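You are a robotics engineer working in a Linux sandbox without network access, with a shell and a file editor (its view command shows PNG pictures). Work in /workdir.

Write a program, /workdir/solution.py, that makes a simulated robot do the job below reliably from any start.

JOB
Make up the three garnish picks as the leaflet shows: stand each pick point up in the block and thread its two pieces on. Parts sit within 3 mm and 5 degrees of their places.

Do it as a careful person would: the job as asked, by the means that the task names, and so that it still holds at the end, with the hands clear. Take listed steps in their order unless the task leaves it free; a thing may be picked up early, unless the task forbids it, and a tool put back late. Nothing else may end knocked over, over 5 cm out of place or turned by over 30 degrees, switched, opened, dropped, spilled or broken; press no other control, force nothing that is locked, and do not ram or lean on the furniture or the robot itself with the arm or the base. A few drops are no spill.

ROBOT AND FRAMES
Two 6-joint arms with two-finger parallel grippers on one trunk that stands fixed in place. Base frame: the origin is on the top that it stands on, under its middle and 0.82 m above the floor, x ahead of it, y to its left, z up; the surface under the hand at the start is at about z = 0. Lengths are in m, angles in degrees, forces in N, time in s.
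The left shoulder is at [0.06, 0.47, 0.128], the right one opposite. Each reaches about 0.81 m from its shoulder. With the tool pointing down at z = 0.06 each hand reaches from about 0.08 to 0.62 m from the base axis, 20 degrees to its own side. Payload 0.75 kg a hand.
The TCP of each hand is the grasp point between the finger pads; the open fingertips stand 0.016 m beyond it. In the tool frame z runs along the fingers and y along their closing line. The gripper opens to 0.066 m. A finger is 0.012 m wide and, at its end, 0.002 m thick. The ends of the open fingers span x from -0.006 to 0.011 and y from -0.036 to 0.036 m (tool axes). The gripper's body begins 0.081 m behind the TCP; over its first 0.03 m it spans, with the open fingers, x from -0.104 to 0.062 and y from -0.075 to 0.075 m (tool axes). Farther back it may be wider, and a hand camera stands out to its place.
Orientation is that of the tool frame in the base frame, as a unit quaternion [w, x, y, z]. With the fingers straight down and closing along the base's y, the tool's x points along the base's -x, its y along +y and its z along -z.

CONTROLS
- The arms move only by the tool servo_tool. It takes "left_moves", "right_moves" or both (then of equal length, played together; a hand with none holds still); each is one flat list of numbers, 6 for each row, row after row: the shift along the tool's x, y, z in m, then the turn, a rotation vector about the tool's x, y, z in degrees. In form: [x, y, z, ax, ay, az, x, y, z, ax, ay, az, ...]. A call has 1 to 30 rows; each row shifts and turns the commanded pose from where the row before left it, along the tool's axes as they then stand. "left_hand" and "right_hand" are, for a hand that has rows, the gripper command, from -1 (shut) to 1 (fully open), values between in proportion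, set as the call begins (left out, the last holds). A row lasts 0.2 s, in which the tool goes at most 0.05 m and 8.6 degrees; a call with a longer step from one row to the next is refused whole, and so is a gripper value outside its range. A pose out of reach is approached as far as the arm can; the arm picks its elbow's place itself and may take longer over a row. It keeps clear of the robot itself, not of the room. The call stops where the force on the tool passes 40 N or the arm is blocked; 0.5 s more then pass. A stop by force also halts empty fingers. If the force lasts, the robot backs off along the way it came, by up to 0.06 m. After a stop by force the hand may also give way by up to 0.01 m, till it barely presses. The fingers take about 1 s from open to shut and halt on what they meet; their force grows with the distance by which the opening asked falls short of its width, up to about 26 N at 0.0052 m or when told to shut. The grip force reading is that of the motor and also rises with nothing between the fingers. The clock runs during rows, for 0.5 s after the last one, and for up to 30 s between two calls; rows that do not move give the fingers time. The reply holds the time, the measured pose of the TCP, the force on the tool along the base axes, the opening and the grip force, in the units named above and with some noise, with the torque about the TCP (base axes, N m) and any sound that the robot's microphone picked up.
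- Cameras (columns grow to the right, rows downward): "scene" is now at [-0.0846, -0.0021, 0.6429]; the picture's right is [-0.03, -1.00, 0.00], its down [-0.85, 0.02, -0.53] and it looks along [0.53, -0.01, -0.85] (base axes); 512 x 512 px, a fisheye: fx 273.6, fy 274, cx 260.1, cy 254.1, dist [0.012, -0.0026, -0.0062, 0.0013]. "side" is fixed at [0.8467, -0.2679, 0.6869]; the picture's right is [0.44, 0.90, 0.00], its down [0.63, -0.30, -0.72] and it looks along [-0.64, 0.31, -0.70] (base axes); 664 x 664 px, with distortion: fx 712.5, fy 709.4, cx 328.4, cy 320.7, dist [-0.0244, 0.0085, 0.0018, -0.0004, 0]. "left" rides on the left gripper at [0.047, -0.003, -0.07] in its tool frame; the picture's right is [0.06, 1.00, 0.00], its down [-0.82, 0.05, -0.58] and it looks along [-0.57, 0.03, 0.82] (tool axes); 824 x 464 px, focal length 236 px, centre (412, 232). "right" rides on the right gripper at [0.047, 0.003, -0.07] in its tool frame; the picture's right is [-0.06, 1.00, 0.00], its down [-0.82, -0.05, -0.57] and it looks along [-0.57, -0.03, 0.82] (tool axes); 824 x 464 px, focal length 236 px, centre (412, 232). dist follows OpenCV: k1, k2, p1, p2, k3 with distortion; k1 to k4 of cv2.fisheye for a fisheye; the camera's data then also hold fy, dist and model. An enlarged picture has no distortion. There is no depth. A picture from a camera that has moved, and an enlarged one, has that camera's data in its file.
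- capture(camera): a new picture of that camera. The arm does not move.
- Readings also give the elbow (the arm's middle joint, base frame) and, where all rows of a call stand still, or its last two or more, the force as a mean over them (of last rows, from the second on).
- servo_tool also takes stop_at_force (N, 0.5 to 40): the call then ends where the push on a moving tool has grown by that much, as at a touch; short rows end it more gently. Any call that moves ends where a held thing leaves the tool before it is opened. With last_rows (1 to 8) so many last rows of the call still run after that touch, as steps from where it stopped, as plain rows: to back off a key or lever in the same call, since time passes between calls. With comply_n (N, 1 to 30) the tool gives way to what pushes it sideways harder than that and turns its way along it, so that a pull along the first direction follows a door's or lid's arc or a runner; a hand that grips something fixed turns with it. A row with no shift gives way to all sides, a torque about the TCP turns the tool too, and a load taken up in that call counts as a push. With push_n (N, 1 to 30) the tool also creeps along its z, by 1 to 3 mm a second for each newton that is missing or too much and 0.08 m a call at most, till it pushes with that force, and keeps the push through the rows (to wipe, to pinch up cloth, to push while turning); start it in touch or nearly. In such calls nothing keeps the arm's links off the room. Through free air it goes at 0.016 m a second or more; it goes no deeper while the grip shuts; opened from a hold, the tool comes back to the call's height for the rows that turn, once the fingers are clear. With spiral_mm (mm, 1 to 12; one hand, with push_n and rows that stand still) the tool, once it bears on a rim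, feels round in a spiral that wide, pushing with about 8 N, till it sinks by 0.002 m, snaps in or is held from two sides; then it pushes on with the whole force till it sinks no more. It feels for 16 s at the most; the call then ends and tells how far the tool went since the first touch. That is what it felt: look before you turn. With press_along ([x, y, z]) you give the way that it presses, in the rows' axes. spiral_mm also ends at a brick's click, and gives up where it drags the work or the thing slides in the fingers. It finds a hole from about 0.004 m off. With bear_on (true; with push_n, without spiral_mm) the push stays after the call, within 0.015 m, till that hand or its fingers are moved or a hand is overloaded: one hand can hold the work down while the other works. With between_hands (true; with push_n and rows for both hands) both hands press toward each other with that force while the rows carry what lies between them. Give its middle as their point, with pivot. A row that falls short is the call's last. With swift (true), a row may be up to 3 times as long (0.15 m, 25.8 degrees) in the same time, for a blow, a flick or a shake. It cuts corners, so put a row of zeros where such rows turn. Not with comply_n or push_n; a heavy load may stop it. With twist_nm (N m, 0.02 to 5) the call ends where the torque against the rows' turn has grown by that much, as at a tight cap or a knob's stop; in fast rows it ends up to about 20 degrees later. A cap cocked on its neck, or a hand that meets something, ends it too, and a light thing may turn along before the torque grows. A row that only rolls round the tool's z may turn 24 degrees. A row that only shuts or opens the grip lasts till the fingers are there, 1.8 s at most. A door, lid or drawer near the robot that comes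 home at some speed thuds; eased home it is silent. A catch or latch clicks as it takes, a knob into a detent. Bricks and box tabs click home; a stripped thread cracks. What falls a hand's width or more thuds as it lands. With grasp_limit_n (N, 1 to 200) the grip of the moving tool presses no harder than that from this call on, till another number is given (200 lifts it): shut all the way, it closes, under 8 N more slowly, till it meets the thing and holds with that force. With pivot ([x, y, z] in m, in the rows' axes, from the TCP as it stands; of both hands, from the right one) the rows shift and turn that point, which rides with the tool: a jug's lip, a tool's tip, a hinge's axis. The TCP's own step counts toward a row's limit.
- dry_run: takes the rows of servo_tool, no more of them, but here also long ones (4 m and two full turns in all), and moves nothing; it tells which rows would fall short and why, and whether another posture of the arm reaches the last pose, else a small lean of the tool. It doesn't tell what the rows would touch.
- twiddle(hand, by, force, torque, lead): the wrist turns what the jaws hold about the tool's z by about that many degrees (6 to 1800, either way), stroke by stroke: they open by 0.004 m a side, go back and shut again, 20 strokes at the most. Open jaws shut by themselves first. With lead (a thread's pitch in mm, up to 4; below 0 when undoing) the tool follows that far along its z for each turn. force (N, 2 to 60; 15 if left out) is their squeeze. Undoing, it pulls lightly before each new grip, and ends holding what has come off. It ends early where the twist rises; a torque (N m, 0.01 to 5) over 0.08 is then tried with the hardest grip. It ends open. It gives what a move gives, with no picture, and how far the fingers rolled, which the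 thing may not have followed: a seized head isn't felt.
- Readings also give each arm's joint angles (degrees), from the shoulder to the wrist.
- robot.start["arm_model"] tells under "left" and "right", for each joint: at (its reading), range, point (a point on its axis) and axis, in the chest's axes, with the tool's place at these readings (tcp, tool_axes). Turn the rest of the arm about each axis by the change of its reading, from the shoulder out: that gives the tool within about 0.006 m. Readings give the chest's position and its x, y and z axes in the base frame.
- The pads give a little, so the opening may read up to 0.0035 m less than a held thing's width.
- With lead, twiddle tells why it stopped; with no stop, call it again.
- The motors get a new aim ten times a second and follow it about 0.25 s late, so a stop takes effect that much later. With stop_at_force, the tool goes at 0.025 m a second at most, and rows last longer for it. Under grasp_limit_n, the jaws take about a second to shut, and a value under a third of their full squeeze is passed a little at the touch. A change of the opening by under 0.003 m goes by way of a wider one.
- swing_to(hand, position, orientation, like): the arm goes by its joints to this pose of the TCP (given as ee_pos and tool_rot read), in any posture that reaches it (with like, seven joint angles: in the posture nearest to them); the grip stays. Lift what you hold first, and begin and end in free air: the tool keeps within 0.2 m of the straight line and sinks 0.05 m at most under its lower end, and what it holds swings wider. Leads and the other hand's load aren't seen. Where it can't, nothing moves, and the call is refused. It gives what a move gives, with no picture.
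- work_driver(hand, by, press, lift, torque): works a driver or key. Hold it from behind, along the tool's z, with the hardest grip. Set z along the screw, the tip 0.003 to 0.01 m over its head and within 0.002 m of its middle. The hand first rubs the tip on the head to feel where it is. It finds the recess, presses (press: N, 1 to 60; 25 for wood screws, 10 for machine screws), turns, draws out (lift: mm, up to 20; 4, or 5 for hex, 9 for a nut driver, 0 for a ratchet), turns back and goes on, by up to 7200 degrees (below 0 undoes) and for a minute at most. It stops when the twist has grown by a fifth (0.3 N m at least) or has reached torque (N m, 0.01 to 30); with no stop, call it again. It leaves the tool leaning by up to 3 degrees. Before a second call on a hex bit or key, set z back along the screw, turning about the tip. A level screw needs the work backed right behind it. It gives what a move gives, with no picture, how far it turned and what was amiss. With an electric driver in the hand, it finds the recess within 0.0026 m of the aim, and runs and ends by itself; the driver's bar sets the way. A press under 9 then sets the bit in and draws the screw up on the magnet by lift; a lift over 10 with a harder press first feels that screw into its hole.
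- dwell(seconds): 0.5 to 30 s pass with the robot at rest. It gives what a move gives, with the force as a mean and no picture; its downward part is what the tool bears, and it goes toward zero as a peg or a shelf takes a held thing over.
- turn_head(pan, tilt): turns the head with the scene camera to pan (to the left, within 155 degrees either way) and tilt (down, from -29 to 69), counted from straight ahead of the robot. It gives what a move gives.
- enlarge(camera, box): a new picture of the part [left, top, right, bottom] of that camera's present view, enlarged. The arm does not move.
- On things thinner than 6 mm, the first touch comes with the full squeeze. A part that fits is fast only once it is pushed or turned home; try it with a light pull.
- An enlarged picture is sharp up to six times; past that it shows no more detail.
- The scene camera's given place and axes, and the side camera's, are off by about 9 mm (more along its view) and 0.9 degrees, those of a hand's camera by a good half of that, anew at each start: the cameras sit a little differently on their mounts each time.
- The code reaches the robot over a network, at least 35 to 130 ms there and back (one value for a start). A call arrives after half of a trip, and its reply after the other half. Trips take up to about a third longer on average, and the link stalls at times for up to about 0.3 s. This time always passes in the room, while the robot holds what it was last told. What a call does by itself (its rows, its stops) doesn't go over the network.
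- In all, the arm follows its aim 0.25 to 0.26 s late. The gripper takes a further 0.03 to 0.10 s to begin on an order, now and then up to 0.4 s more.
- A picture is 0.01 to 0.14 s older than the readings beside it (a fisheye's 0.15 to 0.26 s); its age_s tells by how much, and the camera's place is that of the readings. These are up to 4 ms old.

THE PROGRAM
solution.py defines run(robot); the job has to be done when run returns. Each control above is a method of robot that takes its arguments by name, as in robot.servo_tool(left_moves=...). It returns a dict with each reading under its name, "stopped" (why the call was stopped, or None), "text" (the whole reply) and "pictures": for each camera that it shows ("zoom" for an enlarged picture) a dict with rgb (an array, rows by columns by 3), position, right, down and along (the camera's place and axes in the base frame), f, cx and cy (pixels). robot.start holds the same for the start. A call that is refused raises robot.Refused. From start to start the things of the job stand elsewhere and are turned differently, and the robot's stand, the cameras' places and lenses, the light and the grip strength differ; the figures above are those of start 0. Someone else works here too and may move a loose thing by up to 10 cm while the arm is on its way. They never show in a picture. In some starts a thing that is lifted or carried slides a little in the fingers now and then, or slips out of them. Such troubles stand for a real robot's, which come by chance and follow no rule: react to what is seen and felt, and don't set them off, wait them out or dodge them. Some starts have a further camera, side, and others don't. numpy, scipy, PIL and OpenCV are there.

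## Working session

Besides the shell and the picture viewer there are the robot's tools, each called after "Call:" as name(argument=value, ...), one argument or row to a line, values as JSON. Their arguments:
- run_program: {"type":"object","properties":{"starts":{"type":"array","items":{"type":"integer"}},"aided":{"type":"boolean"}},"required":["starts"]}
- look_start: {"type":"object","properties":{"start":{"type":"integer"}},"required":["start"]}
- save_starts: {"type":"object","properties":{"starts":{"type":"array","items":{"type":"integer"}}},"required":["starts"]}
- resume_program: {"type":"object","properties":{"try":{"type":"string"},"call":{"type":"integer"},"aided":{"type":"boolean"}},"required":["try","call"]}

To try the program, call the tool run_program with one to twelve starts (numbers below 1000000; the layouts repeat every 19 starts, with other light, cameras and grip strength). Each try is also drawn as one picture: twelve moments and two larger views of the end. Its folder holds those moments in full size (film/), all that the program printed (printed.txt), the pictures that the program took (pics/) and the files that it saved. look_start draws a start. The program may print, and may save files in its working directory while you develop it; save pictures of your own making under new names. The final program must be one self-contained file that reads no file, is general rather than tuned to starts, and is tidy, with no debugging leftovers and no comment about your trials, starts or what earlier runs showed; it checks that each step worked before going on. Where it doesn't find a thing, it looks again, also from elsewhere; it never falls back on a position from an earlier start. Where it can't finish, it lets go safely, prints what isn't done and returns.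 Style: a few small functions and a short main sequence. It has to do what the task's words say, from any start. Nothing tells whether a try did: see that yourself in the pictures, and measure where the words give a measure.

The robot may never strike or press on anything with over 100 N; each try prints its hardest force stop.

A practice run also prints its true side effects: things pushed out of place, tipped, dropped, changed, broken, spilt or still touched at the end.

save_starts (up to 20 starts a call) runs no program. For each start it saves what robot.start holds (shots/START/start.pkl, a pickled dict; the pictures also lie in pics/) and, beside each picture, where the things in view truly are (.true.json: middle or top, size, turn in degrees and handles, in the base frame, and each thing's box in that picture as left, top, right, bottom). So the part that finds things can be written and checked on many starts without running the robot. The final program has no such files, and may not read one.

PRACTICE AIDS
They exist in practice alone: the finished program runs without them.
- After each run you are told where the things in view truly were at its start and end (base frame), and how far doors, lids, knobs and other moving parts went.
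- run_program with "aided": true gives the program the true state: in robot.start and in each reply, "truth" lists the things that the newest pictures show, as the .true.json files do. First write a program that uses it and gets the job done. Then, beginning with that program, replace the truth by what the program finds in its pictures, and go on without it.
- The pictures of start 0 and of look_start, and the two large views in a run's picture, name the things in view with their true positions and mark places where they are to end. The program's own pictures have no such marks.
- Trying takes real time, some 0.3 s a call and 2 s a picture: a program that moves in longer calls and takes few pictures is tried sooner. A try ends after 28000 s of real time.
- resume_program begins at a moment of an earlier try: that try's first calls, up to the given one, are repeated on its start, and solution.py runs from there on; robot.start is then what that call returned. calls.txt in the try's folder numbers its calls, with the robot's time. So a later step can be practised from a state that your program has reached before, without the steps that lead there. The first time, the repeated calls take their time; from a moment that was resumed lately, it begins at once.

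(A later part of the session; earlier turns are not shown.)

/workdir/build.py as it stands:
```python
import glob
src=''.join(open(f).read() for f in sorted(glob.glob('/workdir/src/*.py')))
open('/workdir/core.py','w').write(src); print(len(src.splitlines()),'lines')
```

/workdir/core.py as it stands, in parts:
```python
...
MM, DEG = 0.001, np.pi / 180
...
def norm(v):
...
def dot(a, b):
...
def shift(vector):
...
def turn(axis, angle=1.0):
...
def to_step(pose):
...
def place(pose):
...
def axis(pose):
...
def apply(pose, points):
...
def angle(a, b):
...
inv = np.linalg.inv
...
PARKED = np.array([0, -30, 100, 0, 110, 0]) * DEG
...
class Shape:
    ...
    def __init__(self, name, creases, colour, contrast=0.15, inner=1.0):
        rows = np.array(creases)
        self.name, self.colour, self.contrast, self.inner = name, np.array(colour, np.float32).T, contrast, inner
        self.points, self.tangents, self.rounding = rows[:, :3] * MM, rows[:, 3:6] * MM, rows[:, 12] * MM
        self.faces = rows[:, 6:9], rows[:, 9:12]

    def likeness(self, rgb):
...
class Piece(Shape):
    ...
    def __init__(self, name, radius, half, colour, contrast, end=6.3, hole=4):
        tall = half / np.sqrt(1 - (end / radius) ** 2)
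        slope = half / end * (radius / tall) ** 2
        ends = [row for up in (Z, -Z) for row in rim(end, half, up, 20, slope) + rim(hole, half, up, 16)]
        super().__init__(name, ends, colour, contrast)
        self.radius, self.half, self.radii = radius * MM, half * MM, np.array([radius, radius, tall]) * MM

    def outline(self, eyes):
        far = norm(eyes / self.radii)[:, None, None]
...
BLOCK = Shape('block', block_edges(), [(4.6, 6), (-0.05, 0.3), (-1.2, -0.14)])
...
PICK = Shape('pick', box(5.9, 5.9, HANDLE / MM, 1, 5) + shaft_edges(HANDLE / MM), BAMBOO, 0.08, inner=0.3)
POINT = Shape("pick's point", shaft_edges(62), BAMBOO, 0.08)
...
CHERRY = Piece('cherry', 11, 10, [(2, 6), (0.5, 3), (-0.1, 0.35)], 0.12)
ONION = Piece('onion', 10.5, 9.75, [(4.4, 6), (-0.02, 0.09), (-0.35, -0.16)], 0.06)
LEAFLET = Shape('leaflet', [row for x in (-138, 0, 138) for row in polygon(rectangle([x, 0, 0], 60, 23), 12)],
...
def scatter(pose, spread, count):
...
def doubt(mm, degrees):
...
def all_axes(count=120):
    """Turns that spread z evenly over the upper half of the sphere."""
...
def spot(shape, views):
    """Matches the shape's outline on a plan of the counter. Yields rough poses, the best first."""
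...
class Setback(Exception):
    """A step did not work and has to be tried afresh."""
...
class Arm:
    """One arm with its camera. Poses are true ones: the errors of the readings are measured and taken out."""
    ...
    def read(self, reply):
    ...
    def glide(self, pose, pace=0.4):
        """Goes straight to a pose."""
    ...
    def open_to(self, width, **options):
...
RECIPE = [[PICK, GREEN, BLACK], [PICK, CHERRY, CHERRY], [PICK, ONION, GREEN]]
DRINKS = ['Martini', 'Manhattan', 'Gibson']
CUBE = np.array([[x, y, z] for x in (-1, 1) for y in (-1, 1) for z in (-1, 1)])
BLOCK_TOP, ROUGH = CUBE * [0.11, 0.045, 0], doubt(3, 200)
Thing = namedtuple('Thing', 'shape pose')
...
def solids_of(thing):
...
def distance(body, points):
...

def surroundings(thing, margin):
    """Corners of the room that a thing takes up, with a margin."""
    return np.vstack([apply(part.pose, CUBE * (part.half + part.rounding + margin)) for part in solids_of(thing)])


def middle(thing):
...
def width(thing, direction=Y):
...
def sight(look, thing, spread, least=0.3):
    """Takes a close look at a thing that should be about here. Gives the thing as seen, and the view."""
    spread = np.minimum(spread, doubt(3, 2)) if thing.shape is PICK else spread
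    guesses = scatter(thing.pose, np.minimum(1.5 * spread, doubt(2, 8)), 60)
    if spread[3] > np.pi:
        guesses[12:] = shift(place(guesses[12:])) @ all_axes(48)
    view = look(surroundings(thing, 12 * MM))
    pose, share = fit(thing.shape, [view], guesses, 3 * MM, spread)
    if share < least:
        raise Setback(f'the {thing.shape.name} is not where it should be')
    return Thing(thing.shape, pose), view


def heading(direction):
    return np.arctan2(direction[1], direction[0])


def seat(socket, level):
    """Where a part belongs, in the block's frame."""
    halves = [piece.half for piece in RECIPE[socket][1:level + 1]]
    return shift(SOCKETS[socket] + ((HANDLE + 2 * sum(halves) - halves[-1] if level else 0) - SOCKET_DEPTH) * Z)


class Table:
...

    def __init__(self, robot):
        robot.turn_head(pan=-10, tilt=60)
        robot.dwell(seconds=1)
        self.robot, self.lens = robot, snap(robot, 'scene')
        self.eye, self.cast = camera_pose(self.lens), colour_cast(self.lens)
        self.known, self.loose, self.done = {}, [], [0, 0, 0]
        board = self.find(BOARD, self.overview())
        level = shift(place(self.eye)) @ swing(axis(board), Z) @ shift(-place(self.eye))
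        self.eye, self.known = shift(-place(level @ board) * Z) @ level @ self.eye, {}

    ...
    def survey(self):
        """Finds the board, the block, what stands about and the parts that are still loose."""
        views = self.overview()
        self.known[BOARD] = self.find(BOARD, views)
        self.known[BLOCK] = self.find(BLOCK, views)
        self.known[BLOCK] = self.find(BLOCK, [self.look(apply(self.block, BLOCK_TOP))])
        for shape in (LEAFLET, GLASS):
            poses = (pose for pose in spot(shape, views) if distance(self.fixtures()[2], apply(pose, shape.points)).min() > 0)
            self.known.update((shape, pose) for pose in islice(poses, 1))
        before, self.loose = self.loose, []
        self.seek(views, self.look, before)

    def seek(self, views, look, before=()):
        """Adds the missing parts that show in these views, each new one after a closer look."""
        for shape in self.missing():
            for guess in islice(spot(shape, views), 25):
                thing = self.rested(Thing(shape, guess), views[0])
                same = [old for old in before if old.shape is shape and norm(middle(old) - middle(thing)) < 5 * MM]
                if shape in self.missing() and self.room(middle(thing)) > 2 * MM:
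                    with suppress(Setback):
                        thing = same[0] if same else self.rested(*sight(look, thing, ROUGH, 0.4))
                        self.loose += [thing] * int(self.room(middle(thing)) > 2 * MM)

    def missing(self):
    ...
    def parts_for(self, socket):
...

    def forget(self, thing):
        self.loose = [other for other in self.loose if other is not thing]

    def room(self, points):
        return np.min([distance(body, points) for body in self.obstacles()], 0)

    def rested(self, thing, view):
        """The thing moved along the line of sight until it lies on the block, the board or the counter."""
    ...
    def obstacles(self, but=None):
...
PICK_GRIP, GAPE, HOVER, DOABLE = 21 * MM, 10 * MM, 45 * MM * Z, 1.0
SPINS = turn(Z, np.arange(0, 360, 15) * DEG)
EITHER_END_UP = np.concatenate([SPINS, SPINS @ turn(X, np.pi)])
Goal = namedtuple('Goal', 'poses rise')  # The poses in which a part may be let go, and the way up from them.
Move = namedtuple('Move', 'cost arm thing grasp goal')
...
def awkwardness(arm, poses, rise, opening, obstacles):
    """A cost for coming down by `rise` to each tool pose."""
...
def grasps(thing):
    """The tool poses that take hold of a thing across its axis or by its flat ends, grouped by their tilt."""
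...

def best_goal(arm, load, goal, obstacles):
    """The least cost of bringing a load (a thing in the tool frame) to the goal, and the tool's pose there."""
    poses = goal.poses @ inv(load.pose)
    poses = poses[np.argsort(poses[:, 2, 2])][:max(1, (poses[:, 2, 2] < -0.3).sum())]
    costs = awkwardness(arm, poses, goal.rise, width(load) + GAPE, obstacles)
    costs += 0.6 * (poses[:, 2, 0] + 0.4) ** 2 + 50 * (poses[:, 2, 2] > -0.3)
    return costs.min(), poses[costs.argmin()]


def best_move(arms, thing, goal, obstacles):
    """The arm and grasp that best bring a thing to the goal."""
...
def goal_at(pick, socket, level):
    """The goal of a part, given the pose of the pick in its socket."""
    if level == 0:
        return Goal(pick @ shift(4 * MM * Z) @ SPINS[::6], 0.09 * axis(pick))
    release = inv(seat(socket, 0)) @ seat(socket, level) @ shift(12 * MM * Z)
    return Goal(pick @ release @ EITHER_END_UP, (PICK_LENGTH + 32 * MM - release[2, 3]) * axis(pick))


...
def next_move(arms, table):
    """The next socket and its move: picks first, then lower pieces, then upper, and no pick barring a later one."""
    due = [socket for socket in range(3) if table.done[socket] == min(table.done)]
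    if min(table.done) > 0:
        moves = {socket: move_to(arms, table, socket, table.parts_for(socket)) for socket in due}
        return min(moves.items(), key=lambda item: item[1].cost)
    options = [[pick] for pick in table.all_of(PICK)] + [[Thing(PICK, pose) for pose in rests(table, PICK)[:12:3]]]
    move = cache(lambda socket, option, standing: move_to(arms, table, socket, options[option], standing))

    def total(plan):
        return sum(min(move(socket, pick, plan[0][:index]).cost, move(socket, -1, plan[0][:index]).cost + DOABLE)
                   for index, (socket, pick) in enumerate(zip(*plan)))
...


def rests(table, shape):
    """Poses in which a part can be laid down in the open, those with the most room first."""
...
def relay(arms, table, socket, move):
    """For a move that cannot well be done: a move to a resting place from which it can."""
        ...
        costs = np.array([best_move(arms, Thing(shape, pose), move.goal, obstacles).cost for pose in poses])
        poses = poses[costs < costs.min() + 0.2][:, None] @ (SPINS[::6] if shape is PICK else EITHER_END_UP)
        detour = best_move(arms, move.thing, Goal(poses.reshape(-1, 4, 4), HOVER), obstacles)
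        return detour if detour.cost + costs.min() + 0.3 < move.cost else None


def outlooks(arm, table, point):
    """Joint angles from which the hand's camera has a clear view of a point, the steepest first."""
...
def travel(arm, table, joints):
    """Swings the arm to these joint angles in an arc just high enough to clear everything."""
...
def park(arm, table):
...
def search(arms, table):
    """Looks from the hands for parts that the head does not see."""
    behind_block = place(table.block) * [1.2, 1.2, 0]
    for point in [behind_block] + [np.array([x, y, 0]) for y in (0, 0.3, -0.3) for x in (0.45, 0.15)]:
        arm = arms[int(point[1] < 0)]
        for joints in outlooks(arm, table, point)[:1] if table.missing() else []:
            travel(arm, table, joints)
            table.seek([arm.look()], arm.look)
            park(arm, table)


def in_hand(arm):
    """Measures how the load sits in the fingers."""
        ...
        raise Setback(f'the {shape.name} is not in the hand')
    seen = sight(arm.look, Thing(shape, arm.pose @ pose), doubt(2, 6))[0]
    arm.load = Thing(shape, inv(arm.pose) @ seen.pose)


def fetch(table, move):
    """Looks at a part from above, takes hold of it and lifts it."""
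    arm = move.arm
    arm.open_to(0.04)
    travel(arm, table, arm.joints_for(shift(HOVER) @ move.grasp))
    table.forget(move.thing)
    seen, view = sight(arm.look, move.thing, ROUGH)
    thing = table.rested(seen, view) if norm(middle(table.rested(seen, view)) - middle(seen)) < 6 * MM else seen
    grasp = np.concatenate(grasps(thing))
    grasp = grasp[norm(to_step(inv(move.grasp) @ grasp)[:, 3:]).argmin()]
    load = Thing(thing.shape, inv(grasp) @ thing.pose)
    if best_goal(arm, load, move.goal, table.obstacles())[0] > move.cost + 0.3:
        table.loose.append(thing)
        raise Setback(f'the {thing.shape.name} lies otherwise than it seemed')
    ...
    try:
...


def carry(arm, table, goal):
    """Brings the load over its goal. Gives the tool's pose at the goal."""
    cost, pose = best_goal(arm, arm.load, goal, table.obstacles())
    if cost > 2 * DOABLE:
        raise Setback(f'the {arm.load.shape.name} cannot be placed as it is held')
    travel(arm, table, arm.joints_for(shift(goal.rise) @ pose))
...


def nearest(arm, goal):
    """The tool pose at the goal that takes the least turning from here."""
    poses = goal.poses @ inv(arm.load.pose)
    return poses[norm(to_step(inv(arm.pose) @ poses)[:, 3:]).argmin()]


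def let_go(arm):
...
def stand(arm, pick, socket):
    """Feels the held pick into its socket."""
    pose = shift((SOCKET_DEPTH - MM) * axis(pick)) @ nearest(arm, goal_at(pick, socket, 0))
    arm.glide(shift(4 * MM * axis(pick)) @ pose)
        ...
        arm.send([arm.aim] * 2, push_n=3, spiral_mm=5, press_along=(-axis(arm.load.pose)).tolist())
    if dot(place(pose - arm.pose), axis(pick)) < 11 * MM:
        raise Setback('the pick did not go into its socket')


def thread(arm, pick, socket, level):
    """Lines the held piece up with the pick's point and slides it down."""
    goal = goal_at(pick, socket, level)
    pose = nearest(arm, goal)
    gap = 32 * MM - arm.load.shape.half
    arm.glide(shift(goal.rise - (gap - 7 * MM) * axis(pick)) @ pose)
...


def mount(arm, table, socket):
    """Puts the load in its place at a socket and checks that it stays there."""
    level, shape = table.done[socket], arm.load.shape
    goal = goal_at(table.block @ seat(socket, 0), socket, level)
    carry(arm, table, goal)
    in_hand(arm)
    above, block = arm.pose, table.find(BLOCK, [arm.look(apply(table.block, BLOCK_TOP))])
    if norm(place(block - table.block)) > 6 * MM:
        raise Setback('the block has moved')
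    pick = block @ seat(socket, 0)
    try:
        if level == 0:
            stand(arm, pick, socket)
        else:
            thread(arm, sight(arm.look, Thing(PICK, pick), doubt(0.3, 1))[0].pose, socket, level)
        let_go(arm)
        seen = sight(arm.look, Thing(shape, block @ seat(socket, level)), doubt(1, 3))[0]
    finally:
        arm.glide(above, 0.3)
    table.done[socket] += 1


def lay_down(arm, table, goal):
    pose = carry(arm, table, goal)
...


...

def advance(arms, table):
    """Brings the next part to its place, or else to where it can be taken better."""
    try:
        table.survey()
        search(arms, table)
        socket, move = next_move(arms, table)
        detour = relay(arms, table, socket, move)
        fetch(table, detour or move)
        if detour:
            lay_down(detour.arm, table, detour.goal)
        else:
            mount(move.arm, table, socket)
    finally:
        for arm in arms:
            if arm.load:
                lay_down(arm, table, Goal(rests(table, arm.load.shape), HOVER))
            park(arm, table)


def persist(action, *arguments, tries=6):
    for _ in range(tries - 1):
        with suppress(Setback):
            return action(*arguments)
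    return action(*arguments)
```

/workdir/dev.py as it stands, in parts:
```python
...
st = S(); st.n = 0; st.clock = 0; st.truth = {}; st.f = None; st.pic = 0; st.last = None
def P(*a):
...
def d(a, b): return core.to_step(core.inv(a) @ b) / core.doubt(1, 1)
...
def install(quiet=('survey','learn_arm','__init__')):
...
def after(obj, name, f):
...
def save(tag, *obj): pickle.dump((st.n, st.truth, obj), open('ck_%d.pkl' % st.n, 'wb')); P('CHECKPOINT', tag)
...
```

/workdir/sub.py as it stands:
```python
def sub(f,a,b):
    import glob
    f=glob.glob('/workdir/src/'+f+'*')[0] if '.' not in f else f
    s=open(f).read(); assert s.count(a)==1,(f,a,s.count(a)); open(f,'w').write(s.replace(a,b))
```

View /workdir/v/m.png

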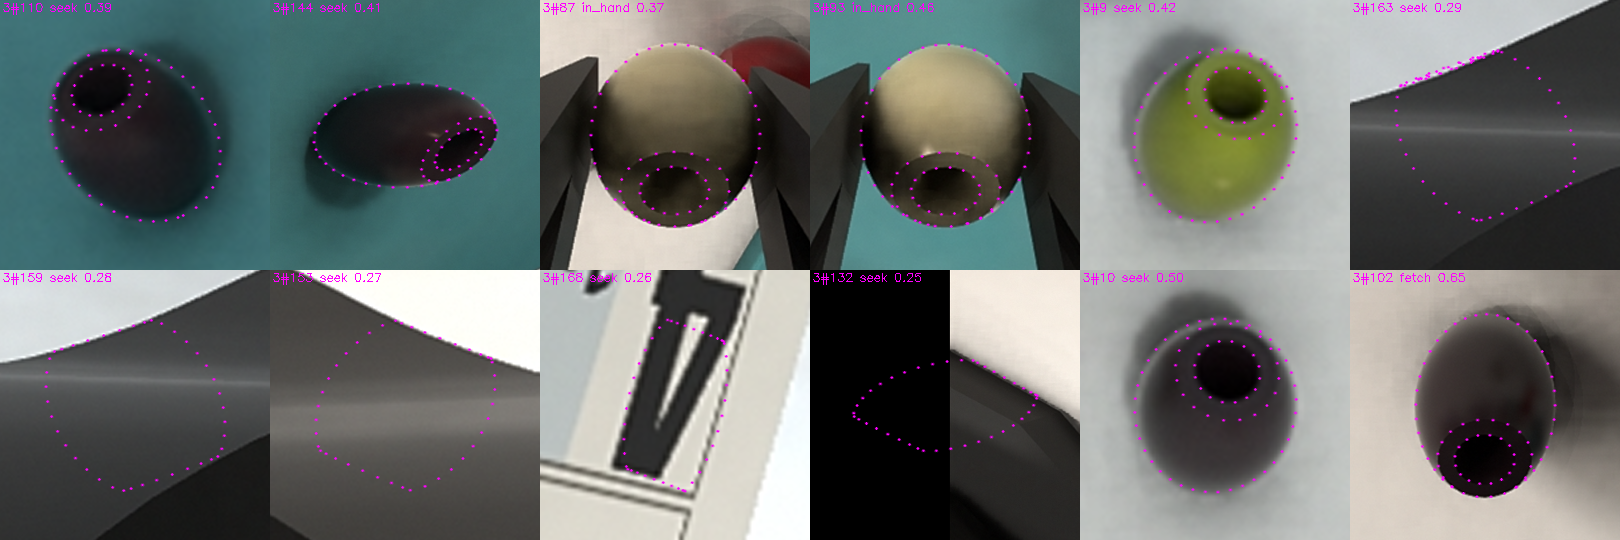

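```bash
cd /workdir && cat > ed1.py <<'E'
from sub import sub
sub('c_',"""        self.faces = rows[:, 6:9], rows[:, 9:12]
""","""        self.faces, self.bounds = (rows[:, 6:9], rows[:, 9:12]), (self.points.min(0), self.points.max(0))
""")
sub('c_',"""np.array([radius, radius, tall]) * MM
""","""np.array([radius, radius, tall]) * MM
        self.bounds = np.outer([-1, 1], [radius, radius, half]) * MM
""")
sub('d_',"[(4.4, 6), (-0.02, 0.09), (-0.35, -0.16)], 0.06)","[(3.9, 6), (-0.02, 0.09), (-0.35, -0.16)], 0.06)")
sub('h_',"BLOCK_TOP, ROUGH = CUBE * [0.11, 0.045, 0], doubt(3, 200)","ROUGH = doubt(3, 200)")
sub('h_',"""def surroundings(thing, margin):
    \"\"\"Corners of the room that a thing takes up, with a margin.\"\"\"
    return np.vstack([apply(part.pose, CUBE * (part.half + part.rounding + margin)) for part in solids_of(thing)])
""","""def surroundings(thing, margin=12 * MM):
    \"\"\"Corners of the room that a thing takes up, with a margin.\"\"\"
    return apply(thing.pose, np.where(CUBE < 0, *thing.shape.bounds) + CUBE * margin)
""")
sub('h_',"""    spread = np.minimum(spread, doubt(3, 2)) if thing.shape is PICK else spread
    guesses = scatter(thing.pose, np.minimum(1.5 * spread, doubt(2, 8)), 60)
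    if spread[3] > np.pi:
        guesses[12:] = shift(place(guesses[12:])) @ all_axes(48)
    view = look(surroundings(thing, 12 * MM))
    pose, share = fit(thing.shape, [view], guesses, 3 * MM, spread)
    if share < least:
        raise Setback(f'the {thing.shape.name} is not where it should be')
    return Thing(thing.shape, pose), view
""","""    spread = np.minimum(spread, doubt(3, 2)) if thing.shape is PICK else spread
    guesses = scatter(thing.pose, np.minimum(1.5 * spread, doubt(2, 8)), 60)
    if spread[3] > np.pi:
        guesses[12:] = shift(place(guesses[12:])) @ all_axes(48)
    view = look(surroundings(thing))
    pose, share = fit(thing.shape, [view], guesses, 3 * MM, spread)
    if share < least:
        raise Setback(f'the {thing.shape.name} is not where it should be')
    return Thing(thing.shape, pose), view


def confirm(looks, thing, spread, least=0.3):
    \"\"\"The exact pose of a thing that has to be very near this one, from the first camera that shows it there.\"\"\"
    for look in looks:
        with suppress(Setback):
            pose = sight(look, thing, spread, least)[0].pose
            if norm(place(pose - thing.pose)) < 5 * MM:
                return pose
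    raise Setback(f'the {thing.shape.name} is not in its place')
""")
sub('h_',"self.known, self.loose, self.done = {}, [], [0, 0, 0]","self.known, self.loose, self.misses, self.done = {}, [], [], [0, 0, 0]")
sub('h_',"[self.look(apply(self.block, BLOCK_TOP))]","[self.look(surroundings(Thing(BLOCK, self.block)))]")
sub('h_',"""            for guess in islice(spot(shape, views), 25):
                thing = self.rested(Thing(shape, guess), views[0])
                same = [old for old in before if old.shape is shape and norm(middle(old) - middle(thing)) < 5 * MM]
                if shape in self.missing() and self.room(middle(thing)) > 2 * MM:
                    with suppress(Setback):
                        thing = same[0] if same else self.rested(*sight(look, thing, ROUGH, 0.4))
                        self.loose += [thing] * int(self.room(middle(thing)) > 2 * MM)
""","""            guesses = [self.rested(Thing(shape, pose), views[0]) for pose in islice(spot(shape, views), 25)]
            guesses.sort(key=lambda thing: sum(norm(middle(thing) - miss) < 10 * MM for miss in self.misses))
            for thing in islice(filter(self.could_be_new, guesses), 6):
                same = [old for old in before if old.shape is shape and norm(middle(old) - middle(thing)) < 5 * MM]
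                with suppress(Setback):
                    self.loose += filter(self.could_be_new, same[:1] or [self.rested(*sight(look, thing, ROUGH, 0.33))])

    def could_be_new(self, thing):
        return thing.shape in self.missing() and min(distance(body, middle(thing)) for body in self.obstacles()) > 2 * MM
""")
sub('h_',"""    def room(self, points):
        return np.min([distance(body, points) for body in self.obstacles()], 0)

""","")
E
python ed1.py; grep -n "BLOCK_TOP\|room(" src/*.py; grep -n "glide\|settle" runs/018_start3/log.txt | head -60 | cut -c1-90
```

```text
src/j_skill.py:33:        view = arm.look(apply(block, BLOCK_TOP))
src/j_skill.py:39:    moved = table.find(BLOCK, [table.look(apply(block, BLOCK_TOP))]) - block
src/j_skill.py:144:    above, block = arm.pose, table.find(BLOCK, [arm.look(apply(table.block, BLOCK_TOP))])
17:[100 191] glide [ 0.47  0.78 -1.73] [0.13 0.15 0.02]
18:[100 191] settle [ 0.47  0.78 -1.73] [0.13 0.15 0.02]
19:[101 194] glide [ 0.68  0.7  -0.93] [-0.11  0.3  -0.4 ]
20:[103 198] settle [-0.3   0.3  -0.68] [-0.06  0.09 -0.11]
21:[105 203] glide [ 0.13 -0.18 -2.18] [-0.01  0.2   0.15]
25:[111 216] glide [-0.33  0.13 -0.17] [ 0.06 -0.01 -0.57]
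26:[113 220] settle [ 0.44 -0.33 -0.13] [-0.09 -0.16 -0.13]
30:[117 233] glide [1.1  0.45 6.81] [-0.18 -0.94  0.72]
34:[132 260] glide [ 0.55  0.7  -0.97] [-0.12  0.1   0.11]
35:[132 260] settle [ 0.55  0.7  -0.97] [-0.12  0.1   0.11]
36:[133 263] glide [ 0.08  0.53 -0.12] [-0.05  0.04 -0.08]
37:[136 268] settle [-0.36  0.38 -0.05] [-0.01  0.14 -0.17]
38:[138 274] glide [ 0.12  0.48 -1.91] [-0.29  0.14 -0.02]
42:[144 286] glide [1.74 0.81 1.16] [-0.18 -0.07  0.2 ]
43:[148 293] settle [-0.22 -0.43  0.1 ] [ 0.12 -0.1   0.22]
47:[152 308] glide [ 1.3  -2.04  7.  ] [-0.63 -0.83 -0.19]
51:[167 332] glide [ 0.63  0.66 -1.69] [0.01 0.09 0.2 ]
52:[167 332] settle [ 0.63  0.66 -1.69] [0.01 0.09 0.2 ]
53:[168 335] glide [ 0.53 -0.23  0.44] [0.06 0.03 0.11]
54:[169 337] settle [ 0.66 -0.21  0.27] [-0.   -0.08 -0.01]
55:[171 342] glide [ 0.29  0.09 -2.67] [-0.21  0.26 -0.46]
59:[177 355] glide [ 0.7  -0.83  0.1 ] [-0.07 -0.02  0.31]
60:[180 360] settle [ 0.11 -0.3  -0.39] [-0.   -0.09  0.15]
64:[184 377] glide [0.83 0.3  7.09] [-0.38 -0.65  0.47]
68:[200 405] glide [-0.03  0.68 -1.72] [-0.26 -0.09 -0.13]
69:[200 405] settle [-0.03  0.68 -1.72] [-0.26 -0.09 -0.13]
70:[201 408] glide [-1.02 -0.68 -0.26] [ 0.39 -0.12  0.1 ]
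71:[202 410] settle [ 0.03 -0.29  0.26] [-0.02 -0.14 -0.06]
72:[204 416] glide [-0.97  0.2  -5.92] [ 0.26  0.72 -0.01]
77:[210 424] glide [-1.59 -0.94 -3.24] [0.02 0.64 0.21]
78:[213 429] settle [-0.26 -0.07 -1.17] [-0.03  0.09  0.42]
79:[214 432] glide [-0.94 -0.42 -1.53] [-0.06  0.19  0.3 ]
81:[216 437] glide [-0.32  0.88 -2.03] [-0.15  0.43 -0.02]
83:[219 444] glide [ 0.21  1.2  -3.33] [-0.38  0.38 -0.11]
87:[233 469] glide [ 0.1  -1.6  -0.54] [0.17 0.37 0.13]
88:[233 469] settle [ 0.1  -1.6  -0.54] [0.17 0.37 0.13]
89:[234 472] glide [ 0.54 -0.5  -0.8 ] [-0.03 -0.01 -0.22]
90:[239 481] settle [0.33 0.22 0.21] [ 0.01 -0.12 -0.22]
91:[241 487] glide [-1.72  0.52 -0.55] [-0.18  0.36 -0.45]
96:[247 494] glide [-0.69  0.9  -0.33] [-0.07  0.01 -0.22]
97:[252 503] settle [-0.13 -0.04  0.18] [-0.04 -0.12 -0.03]
98:[253 506] glide [-0.46 -0.41 -1.61] [ 0.26  0.24 -0.17]
100:[255 512] glide [-0.09 -0.26 -0.3 ] [ 0.03 -0.25 -0.16]
102:[258 519] glide [ 0.67 -0.36  0.9 ] [0.02 0.06 0.  ]
106:[274 547] glide [-0.96  1.93  0.77] [0.02 0.18 0.13]
107:[276 551] settle [ 0.1  -0.98  1.9 ] [ 0.02 -0.56 -0.03]
108:[277 554] glide [-0.04  0.74 -1.87] [-0.11 -0.09  0.02]
109:[283 564] settle [-0.28  0.31 -0.5 ] [ 0.17  0.11 -0.13]
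110:[285 570] glide [ 1.68  1.95 -5.26] [-0.22  0.74 -0.12]
113:[288 580] glide [-0.65  0.63 -2.27] [ 0.07  0.23 -0.49]
114:[292 587] settle [0.92 0.38 0.18] [-0.07  0.17  0.37]
115:[294 592] glide [-0.32  0.51 -2.96] [0.24 0.24 0.12]
119:[309 615] glide [-0.19 -1.   -0.86] [ 0.12  0.05 -0.17]
120:[309 615] settle [-0.19 -1.   -0.86] [ 0.12  0.05 -0.17]
121:[310 618] glide [-0.22  0.01 -0.17] [-0.03  0.08 -0.15]
122:[313 623] settle [ 0.2   0.39 -0.91] [-0.07  0.41  0.23]
123:[315 629] glide [0.44 0.57 0.58] [-0.1  0.1 -0.1]
128:[321 637] glide [-1.63  1.   -0.28] [ 0.11  0.39 -0.12]
129:[324 642] settle [-0.12 -0.58  0.73] [ 0.1  -0.06  0.31]
130:[325 645] glide [-0.69 -0.32  1.96] [ 0.09 -0.17  0.06]
```

```bash
cd /workdir && cat > ed2.py <<'E'
from sub import sub
sub('h_',"""    def forget(self, thing):""","""    def due(self):
        \"\"\"The sockets whose next part is at hand and in turn: picks first, then lower pieces, then upper.\"\"\"
        return [socket for socket in range(3) if self.done[socket] == min(self.done) and self.parts_for(socket)]

    def forget(self, thing):""")
sub('i_',"""    \"\"\"The next socket and its move: picks first, then lower pieces, then upper, and no pick barring a later one.\"\"\"
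    due = [socket for socket in range(3) if table.done[socket] == min(table.done)]
""","""    \"\"\"The next socket and its move, chosen so that no pick bars the way of a later one.\"\"\"
    due = table.due()
""")
sub('j_',"view = arm.look(apply(block, BLOCK_TOP))","view = arm.look(surroundings(Thing(BLOCK, block)))")
sub('j_',"[table.look(apply(block, BLOCK_TOP))]","[table.look(surroundings(Thing(BLOCK, block)))]")
sub('j_',"""    \"\"\"Looks from the hands for parts that the head does not see.\"\"\"
""","""    \"\"\"Looks for the next part from the head, and failing that from the hands.\"\"\"
    table.survey()
""")
sub('j_',"""        for joints in outlooks(arm, table, point)[:1] if table.missing() else []:
            travel(arm, table, joints)
            table.seek([arm.look()], arm.look)
            park(arm, table)
""","""        for joints in [] if table.due() else outlooks(arm, table, point)[:1]:
            travel(arm, table, joints)
            table.seek([arm.look()], arm.look)
            park(arm, table)
    if not table.due():
        raise Setback('the next part is nowhere to be seen')
""")
sub('j_',"""    seen = sight(arm.look, Thing(shape, arm.pose @ pose), doubt(2, 6))[0]""","""    seen = sight(arm.look, Thing(shape, arm.pose @ pose), doubt(1.5, 6), 0.25)[0]""")
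sub('j_',"""    seen, view = sight(arm.look, move.thing, ROUGH)
""","""    table.misses.append(middle(move.thing))
    seen, view = sight(arm.look, move.thing, ROUGH)
    table.misses.pop()
""")
sub('j_',"""    grasp = np.concatenate(grasps(thing))
    grasp = grasp[norm(to_step(inv(move.grasp) @ grasp)[:, 3:]).argmin()]
    load = Thing(thing.shape, inv(grasp) @ thing.pose)
    if best_goal(arm, load, move.goal, table.obstacles())[0] > move.cost + 0.3:
""","""    grasp, obstacles = nearest(arm, np.concatenate(grasps(thing))), table.obstacles()
    load = Thing(thing.shape, inv(grasp) @ thing.pose)
    cost = awkwardness(arm, grasp[None], HOVER, width(load) + GAPE, obstacles) + best_goal(arm, load, move.goal, obstacles)[0]
    if cost + norm(to_step(inv(arm.pose) @ grasp)[3:]) > move.cost + 0.5:
""")
sub('j_',"""def nearest(arm, goal):
    \"\"\"The tool pose at the goal that takes the least turning from here.\"\"\"
    poses = goal.poses @ inv(arm.load.pose)
    return""","""def nearest(arm, poses):
    \"\"\"The tool pose that takes the least turning from here.\"\"\"
    return""")
sub('j_',"nearest(arm, goal_at(pick, socket, 0))","nearest(arm, goal_at(pick, socket, 0).poses @ inv(arm.load.pose))")
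sub('j_',"    pose = nearest(arm, goal)\n","    pose = nearest(arm, goal.poses @ inv(arm.load.pose))\n")
sub('j_',"""    if dot(place(pose - arm.pose), axis(pick)) < 11 * MM:""","""    if abs(dot(place(arm.pose @ arm.load.pose - pick), axis(pick))) > 6 * MM:""")
s=open('src/j_skill.py').read()
a=s.index('def mount('); b=s.index('def lay_down(')
s=s[:a]+'''def mount(arm, table, socket):
    """Puts the load in its place at a socket and checks that it stays there."""
    level, shape, looks = table.done[socket], arm.load.shape, [arm.look, table.look]
    carry(arm, table, goal_at(table.block @ seat(socket, 0), socket, level))
    in_hand(arm)
    above, block = arm.pose, confirm(looks, Thing(BLOCK, table.block), doubt(1.5, 0.5), 0.35)
    pick = block @ seat(socket, 0)
    try:
        if level == 0:
            stand(arm, pick, socket)
        else:
            thread(arm, confirm(looks, Thing(POINT, pick), doubt(0.3, 1), 0.15), socket, level)
        let_go(arm)
        part = Thing(shape if level else POINT, block @ seat(socket, level))
        close_up = arm.look(surroundings(part))
    finally:
        arm.glide(above, 0.3)
    park(arm, table)
    confirm([lambda points: close_up, table.look], part, doubt(1, 2))
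    table.done[socket] += 1


'''+s[b:]
a=s.index('def advance(')
s=s[:a]+'''def advance(arms, table):
    """Brings the next part to its place, or else to where it can be taken better."""
    try:
        search(arms, table)
        socket, move = next_move(arms, table)
        detour = relay(arms, table, socket, move)
        fetch(table, detour or move)
        if detour:
            lay_down(detour.arm, table, detour.goal)
        else:
            mount(move.arm, table, socket)
    finally:
        for arm in arms:
            if arm.load:
                lay_down(arm, table, Goal(rests(table, arm.load.shape), HOVER))
            park(arm, table)


def persist(action, *arguments, tries=6):
    for _ in range(tries - 1):
        with suppress(Setback):
            return action(*arguments)
    return action(*arguments)


def run(robot):
    arms, done = [Arm(robot, side) for side in ('left', 'right')], [0, 0, 0]
    try:
        for arm in arms:
            persist(arm.swing_to, PARKED)
        table = persist(Table, robot, done)
        for arm in arms:
            persist(learn_arm, arm, table)
        for _ in range(30):
            if min(done) < 3:
                persist(advance, arms, table)
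    except (Setback, robot.Refused) as trouble:
        print(f'Giving up: {trouble}.')
    for drink, parts, count in zip(DRINKS, RECIPE, done):
        print(f'{drink}:', 'not done, lacks ' + ', '.join(part.name for part in parts[count:]) if count < 3 else 'done')
'''
open('src/j_skill.py','w').write(s)
sub('j_',"""    arm = move.arm
    arm.open_to(0.04)
""","""    arm = move.arm
    if move.cost > 5 * DOABLE:
        raise Setback(f'the {move.thing.shape.name} cannot be reached')
    arm.open_to(0.04)
""")
sub('j_',"    if cost > 2 * DOABLE:\n","    if cost > 5 * DOABLE:\n")
sub('h_',"def __init__(self, robot):\n        robot.turn_head","def __init__(self, robot, done):\n        robot.turn_head")
sub('h_',"{}, [], [], [0, 0, 0]","{}, [], [], done")
E
python ed2.py && python build.py; sed -n '/^def rests/,/^def relay/p' core.py | head -5
```

```text
1067 lines
def rests(table, shape):
    """Poses in which a part can be laid down in the open, those with the most room first."""
    spots = COUNTER[70:215:10, 280:520:10].reshape(-1, 3)
    edge = distance(solid(table.known[BOARD], 0 * Z, [250, 95, 500]), spots)
    spots = spots + np.outer(edge < 0, BOARD_HEIGHT * Z)
```

```bash
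cd /workdir && cat > ed3.py <<'E'
from sub import sub
sub('i_',"""def best_goal(arm, load, goal, obstacles):
    \"\"\"The least cost of bringing a load (a thing in the tool frame) to the goal, and the tool's pose there.\"\"\"
    poses = goal.poses @ inv(load.pose)
""","""def releases(load, goal):
    \"\"\"The tool poses that put a load (a thing in the tool frame) at the goal, whichever way round.\"\"\"
    ways_round = SPINS[::6] if load.shape is PICK else np.concatenate([SPINS, SPINS @ turn(X, np.pi)])
    return (goal.poses.reshape(-1, 1, 4, 4) @ ways_round @ inv(load.pose)).reshape(-1, 4, 4)


def best_goal(arm, load, goal, obstacles):
    \"\"\"The least cost of bringing a load to the goal, and the tool's pose there.\"\"\"
    poses = releases(load, goal)
""")
sub('i_',"EITHER_END_UP = np.concatenate([SPINS, SPINS @ turn(X, np.pi)])\n","")
sub('i_',"Goal(pick @ shift(4 * MM * Z) @ SPINS[::6],","Goal(pick @ shift(4 * MM * Z),")
sub('i_',"Goal(pick @ release @ EITHER_END_UP,","Goal(pick @ release,")
sub('i_',"""        poses = poses[costs < costs.min() + 0.2][:, None] @ (SPINS[::6] if shape is PICK else EITHER_END_UP)
        detour = best_move(arms, move.thing, Goal(poses.reshape(-1, 4, 4), HOVER), obstacles)
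""","""        detour = best_move(arms, move.thing, Goal(poses[costs < costs.min() + 0.2], HOVER), obstacles)
""")
sub('j_',"nearest(arm, goal_at(pick, socket, 0).poses @ inv(arm.load.pose))","nearest(arm, releases(arm.load, goal_at(pick, socket, 0)))")
sub('j_',"nearest(arm, goal.poses @ inv(arm.load.pose))","nearest(arm, releases(arm.load, goal))")
E
python ed3.py; python build.py
cat > hdr.py <<'E'
import sys; sys.path.insert(0,'/workdir')
import dev, core; from dev import P,st,d,truth
dev.install()
from core import *
import pickle,time,resource,traceback
dev.after(Arm,'calibrate',lambda r,a,*k: len(r)>7 and P('cal',r,d(a.shoulder,a.base),a.offsets/DEG))
dev.after(Arm,'settle',lambda r,a,p,*k: P('settle',(place(a.pose)-place(p))*1e3,d(p,a.pose)[3:]))
dev.after(Arm,'glide',lambda r,a,p,*k: P('glide',(place(a.pose)-place(p))*1e3,d(p,a.pose)[3:]))
dev.after(Arm,'open_to',lambda r,a,w,**k: P('open %.1f -> %.1f'%(w*1e3,a.opening*1e3)))
_lags=open('lags.pkl','wb')
dev.after(Arm,'follow',lambda r,a,path,*k: (pickle.dump((st.n,a.side,path[[0,-1]],a.aim,a.joints,a.lags[-1],k),_lags),_lags.flush()))
dev.after(core,'next_move',lambda r,*a: P('NEXT',r[0],r[1].arm.side,r[1].thing.shape.name,'%.2f'%r[1].cost,place(r[1].thing.pose),None if r[1].grasp is None else round(np.arcsin(-r[1].grasp[2,0])/DEG)))
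dev.after(core,'relay',lambda r,*a: r and P('RELAY',r.arm.side,'%.2f'%r.cost))
dev.after(core,'carry',lambda r,a,*k: P('carry tilt %.0f'%(angle(axis(r),-Z)/DEG),a.joints/DEG))
dev.after(core,'stand',lambda r,a,pick,*k: P('STOOD',place(inv(pick)@a.pose@a.load.pose)*1e3))
dev.after(core,'in_hand',lambda r,a: P('load',place(a.load.pose)*1e3,axis(a.load.pose)))
_adv=core.advance
def advance(arms,table):
    dev.save(table.done,arms,table); _adv(arms,table)
core.advance=advance
def full(robot):
    try: core.run(robot)
    except Exception: P('CRASH',traceback.format_exc()); raise
    P('END cpu %.0f'%time.process_time(),'MB',resource.getrusage(0).ru_maxrss//1024)
E
(cat hdr.py; echo "def run(robot): full(dev.Robot(robot))") > solution.py
python offl.py 0 12 | cut -c1-200; python -m pyflakes core.py 2>&1 | head
```

```text
1071 lines
python3.13: No module named pyflakes
Traceback (most recent call last):
  File "/workdir/offl.py", line 22, in <module>
    arms,t=setup(s); o=[]; t0=time.time()
           ~~~~~^^^
  File "/workdir/offl.py", line 5, in setup
    r=R(); r.start=pickle.load(open(f'shots/{s}/start.pkl','rb')); arms=[Arm(r,h) for h in('left','right')]
                                                                         ~~~^^^^^
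  File "/workdir/core.py", line 408, in __init__
    self.set_aim(self.joints)
    ~~~~~~~~~~~~^^^^^^^^^^^^^
  File "/workdir/core.py", line 444, in set_aim
    self.read(self.robot.swing_to(hand=self.side, position=place(pose).tolist(),
              ^^^^^^^^^^^^^^^^^^^
AttributeError: 'R' object has no attribute 'swing_to'
```

```bash
cd /workdir && sed -i "s/'spiral' not in r and 'first touch' not in r/not re.search(r'row 2 .(left|right) hand.: it ',r)/" lg.py; grep -m1 STOPPED runs/018_start3/log.txt | cut -c1-400
```

```text
[114 225] STOPPED servo_tool stopped in row 2 (left hand): it sank and bears again, or is held from two sides; the commanded pose is now the measured one
```

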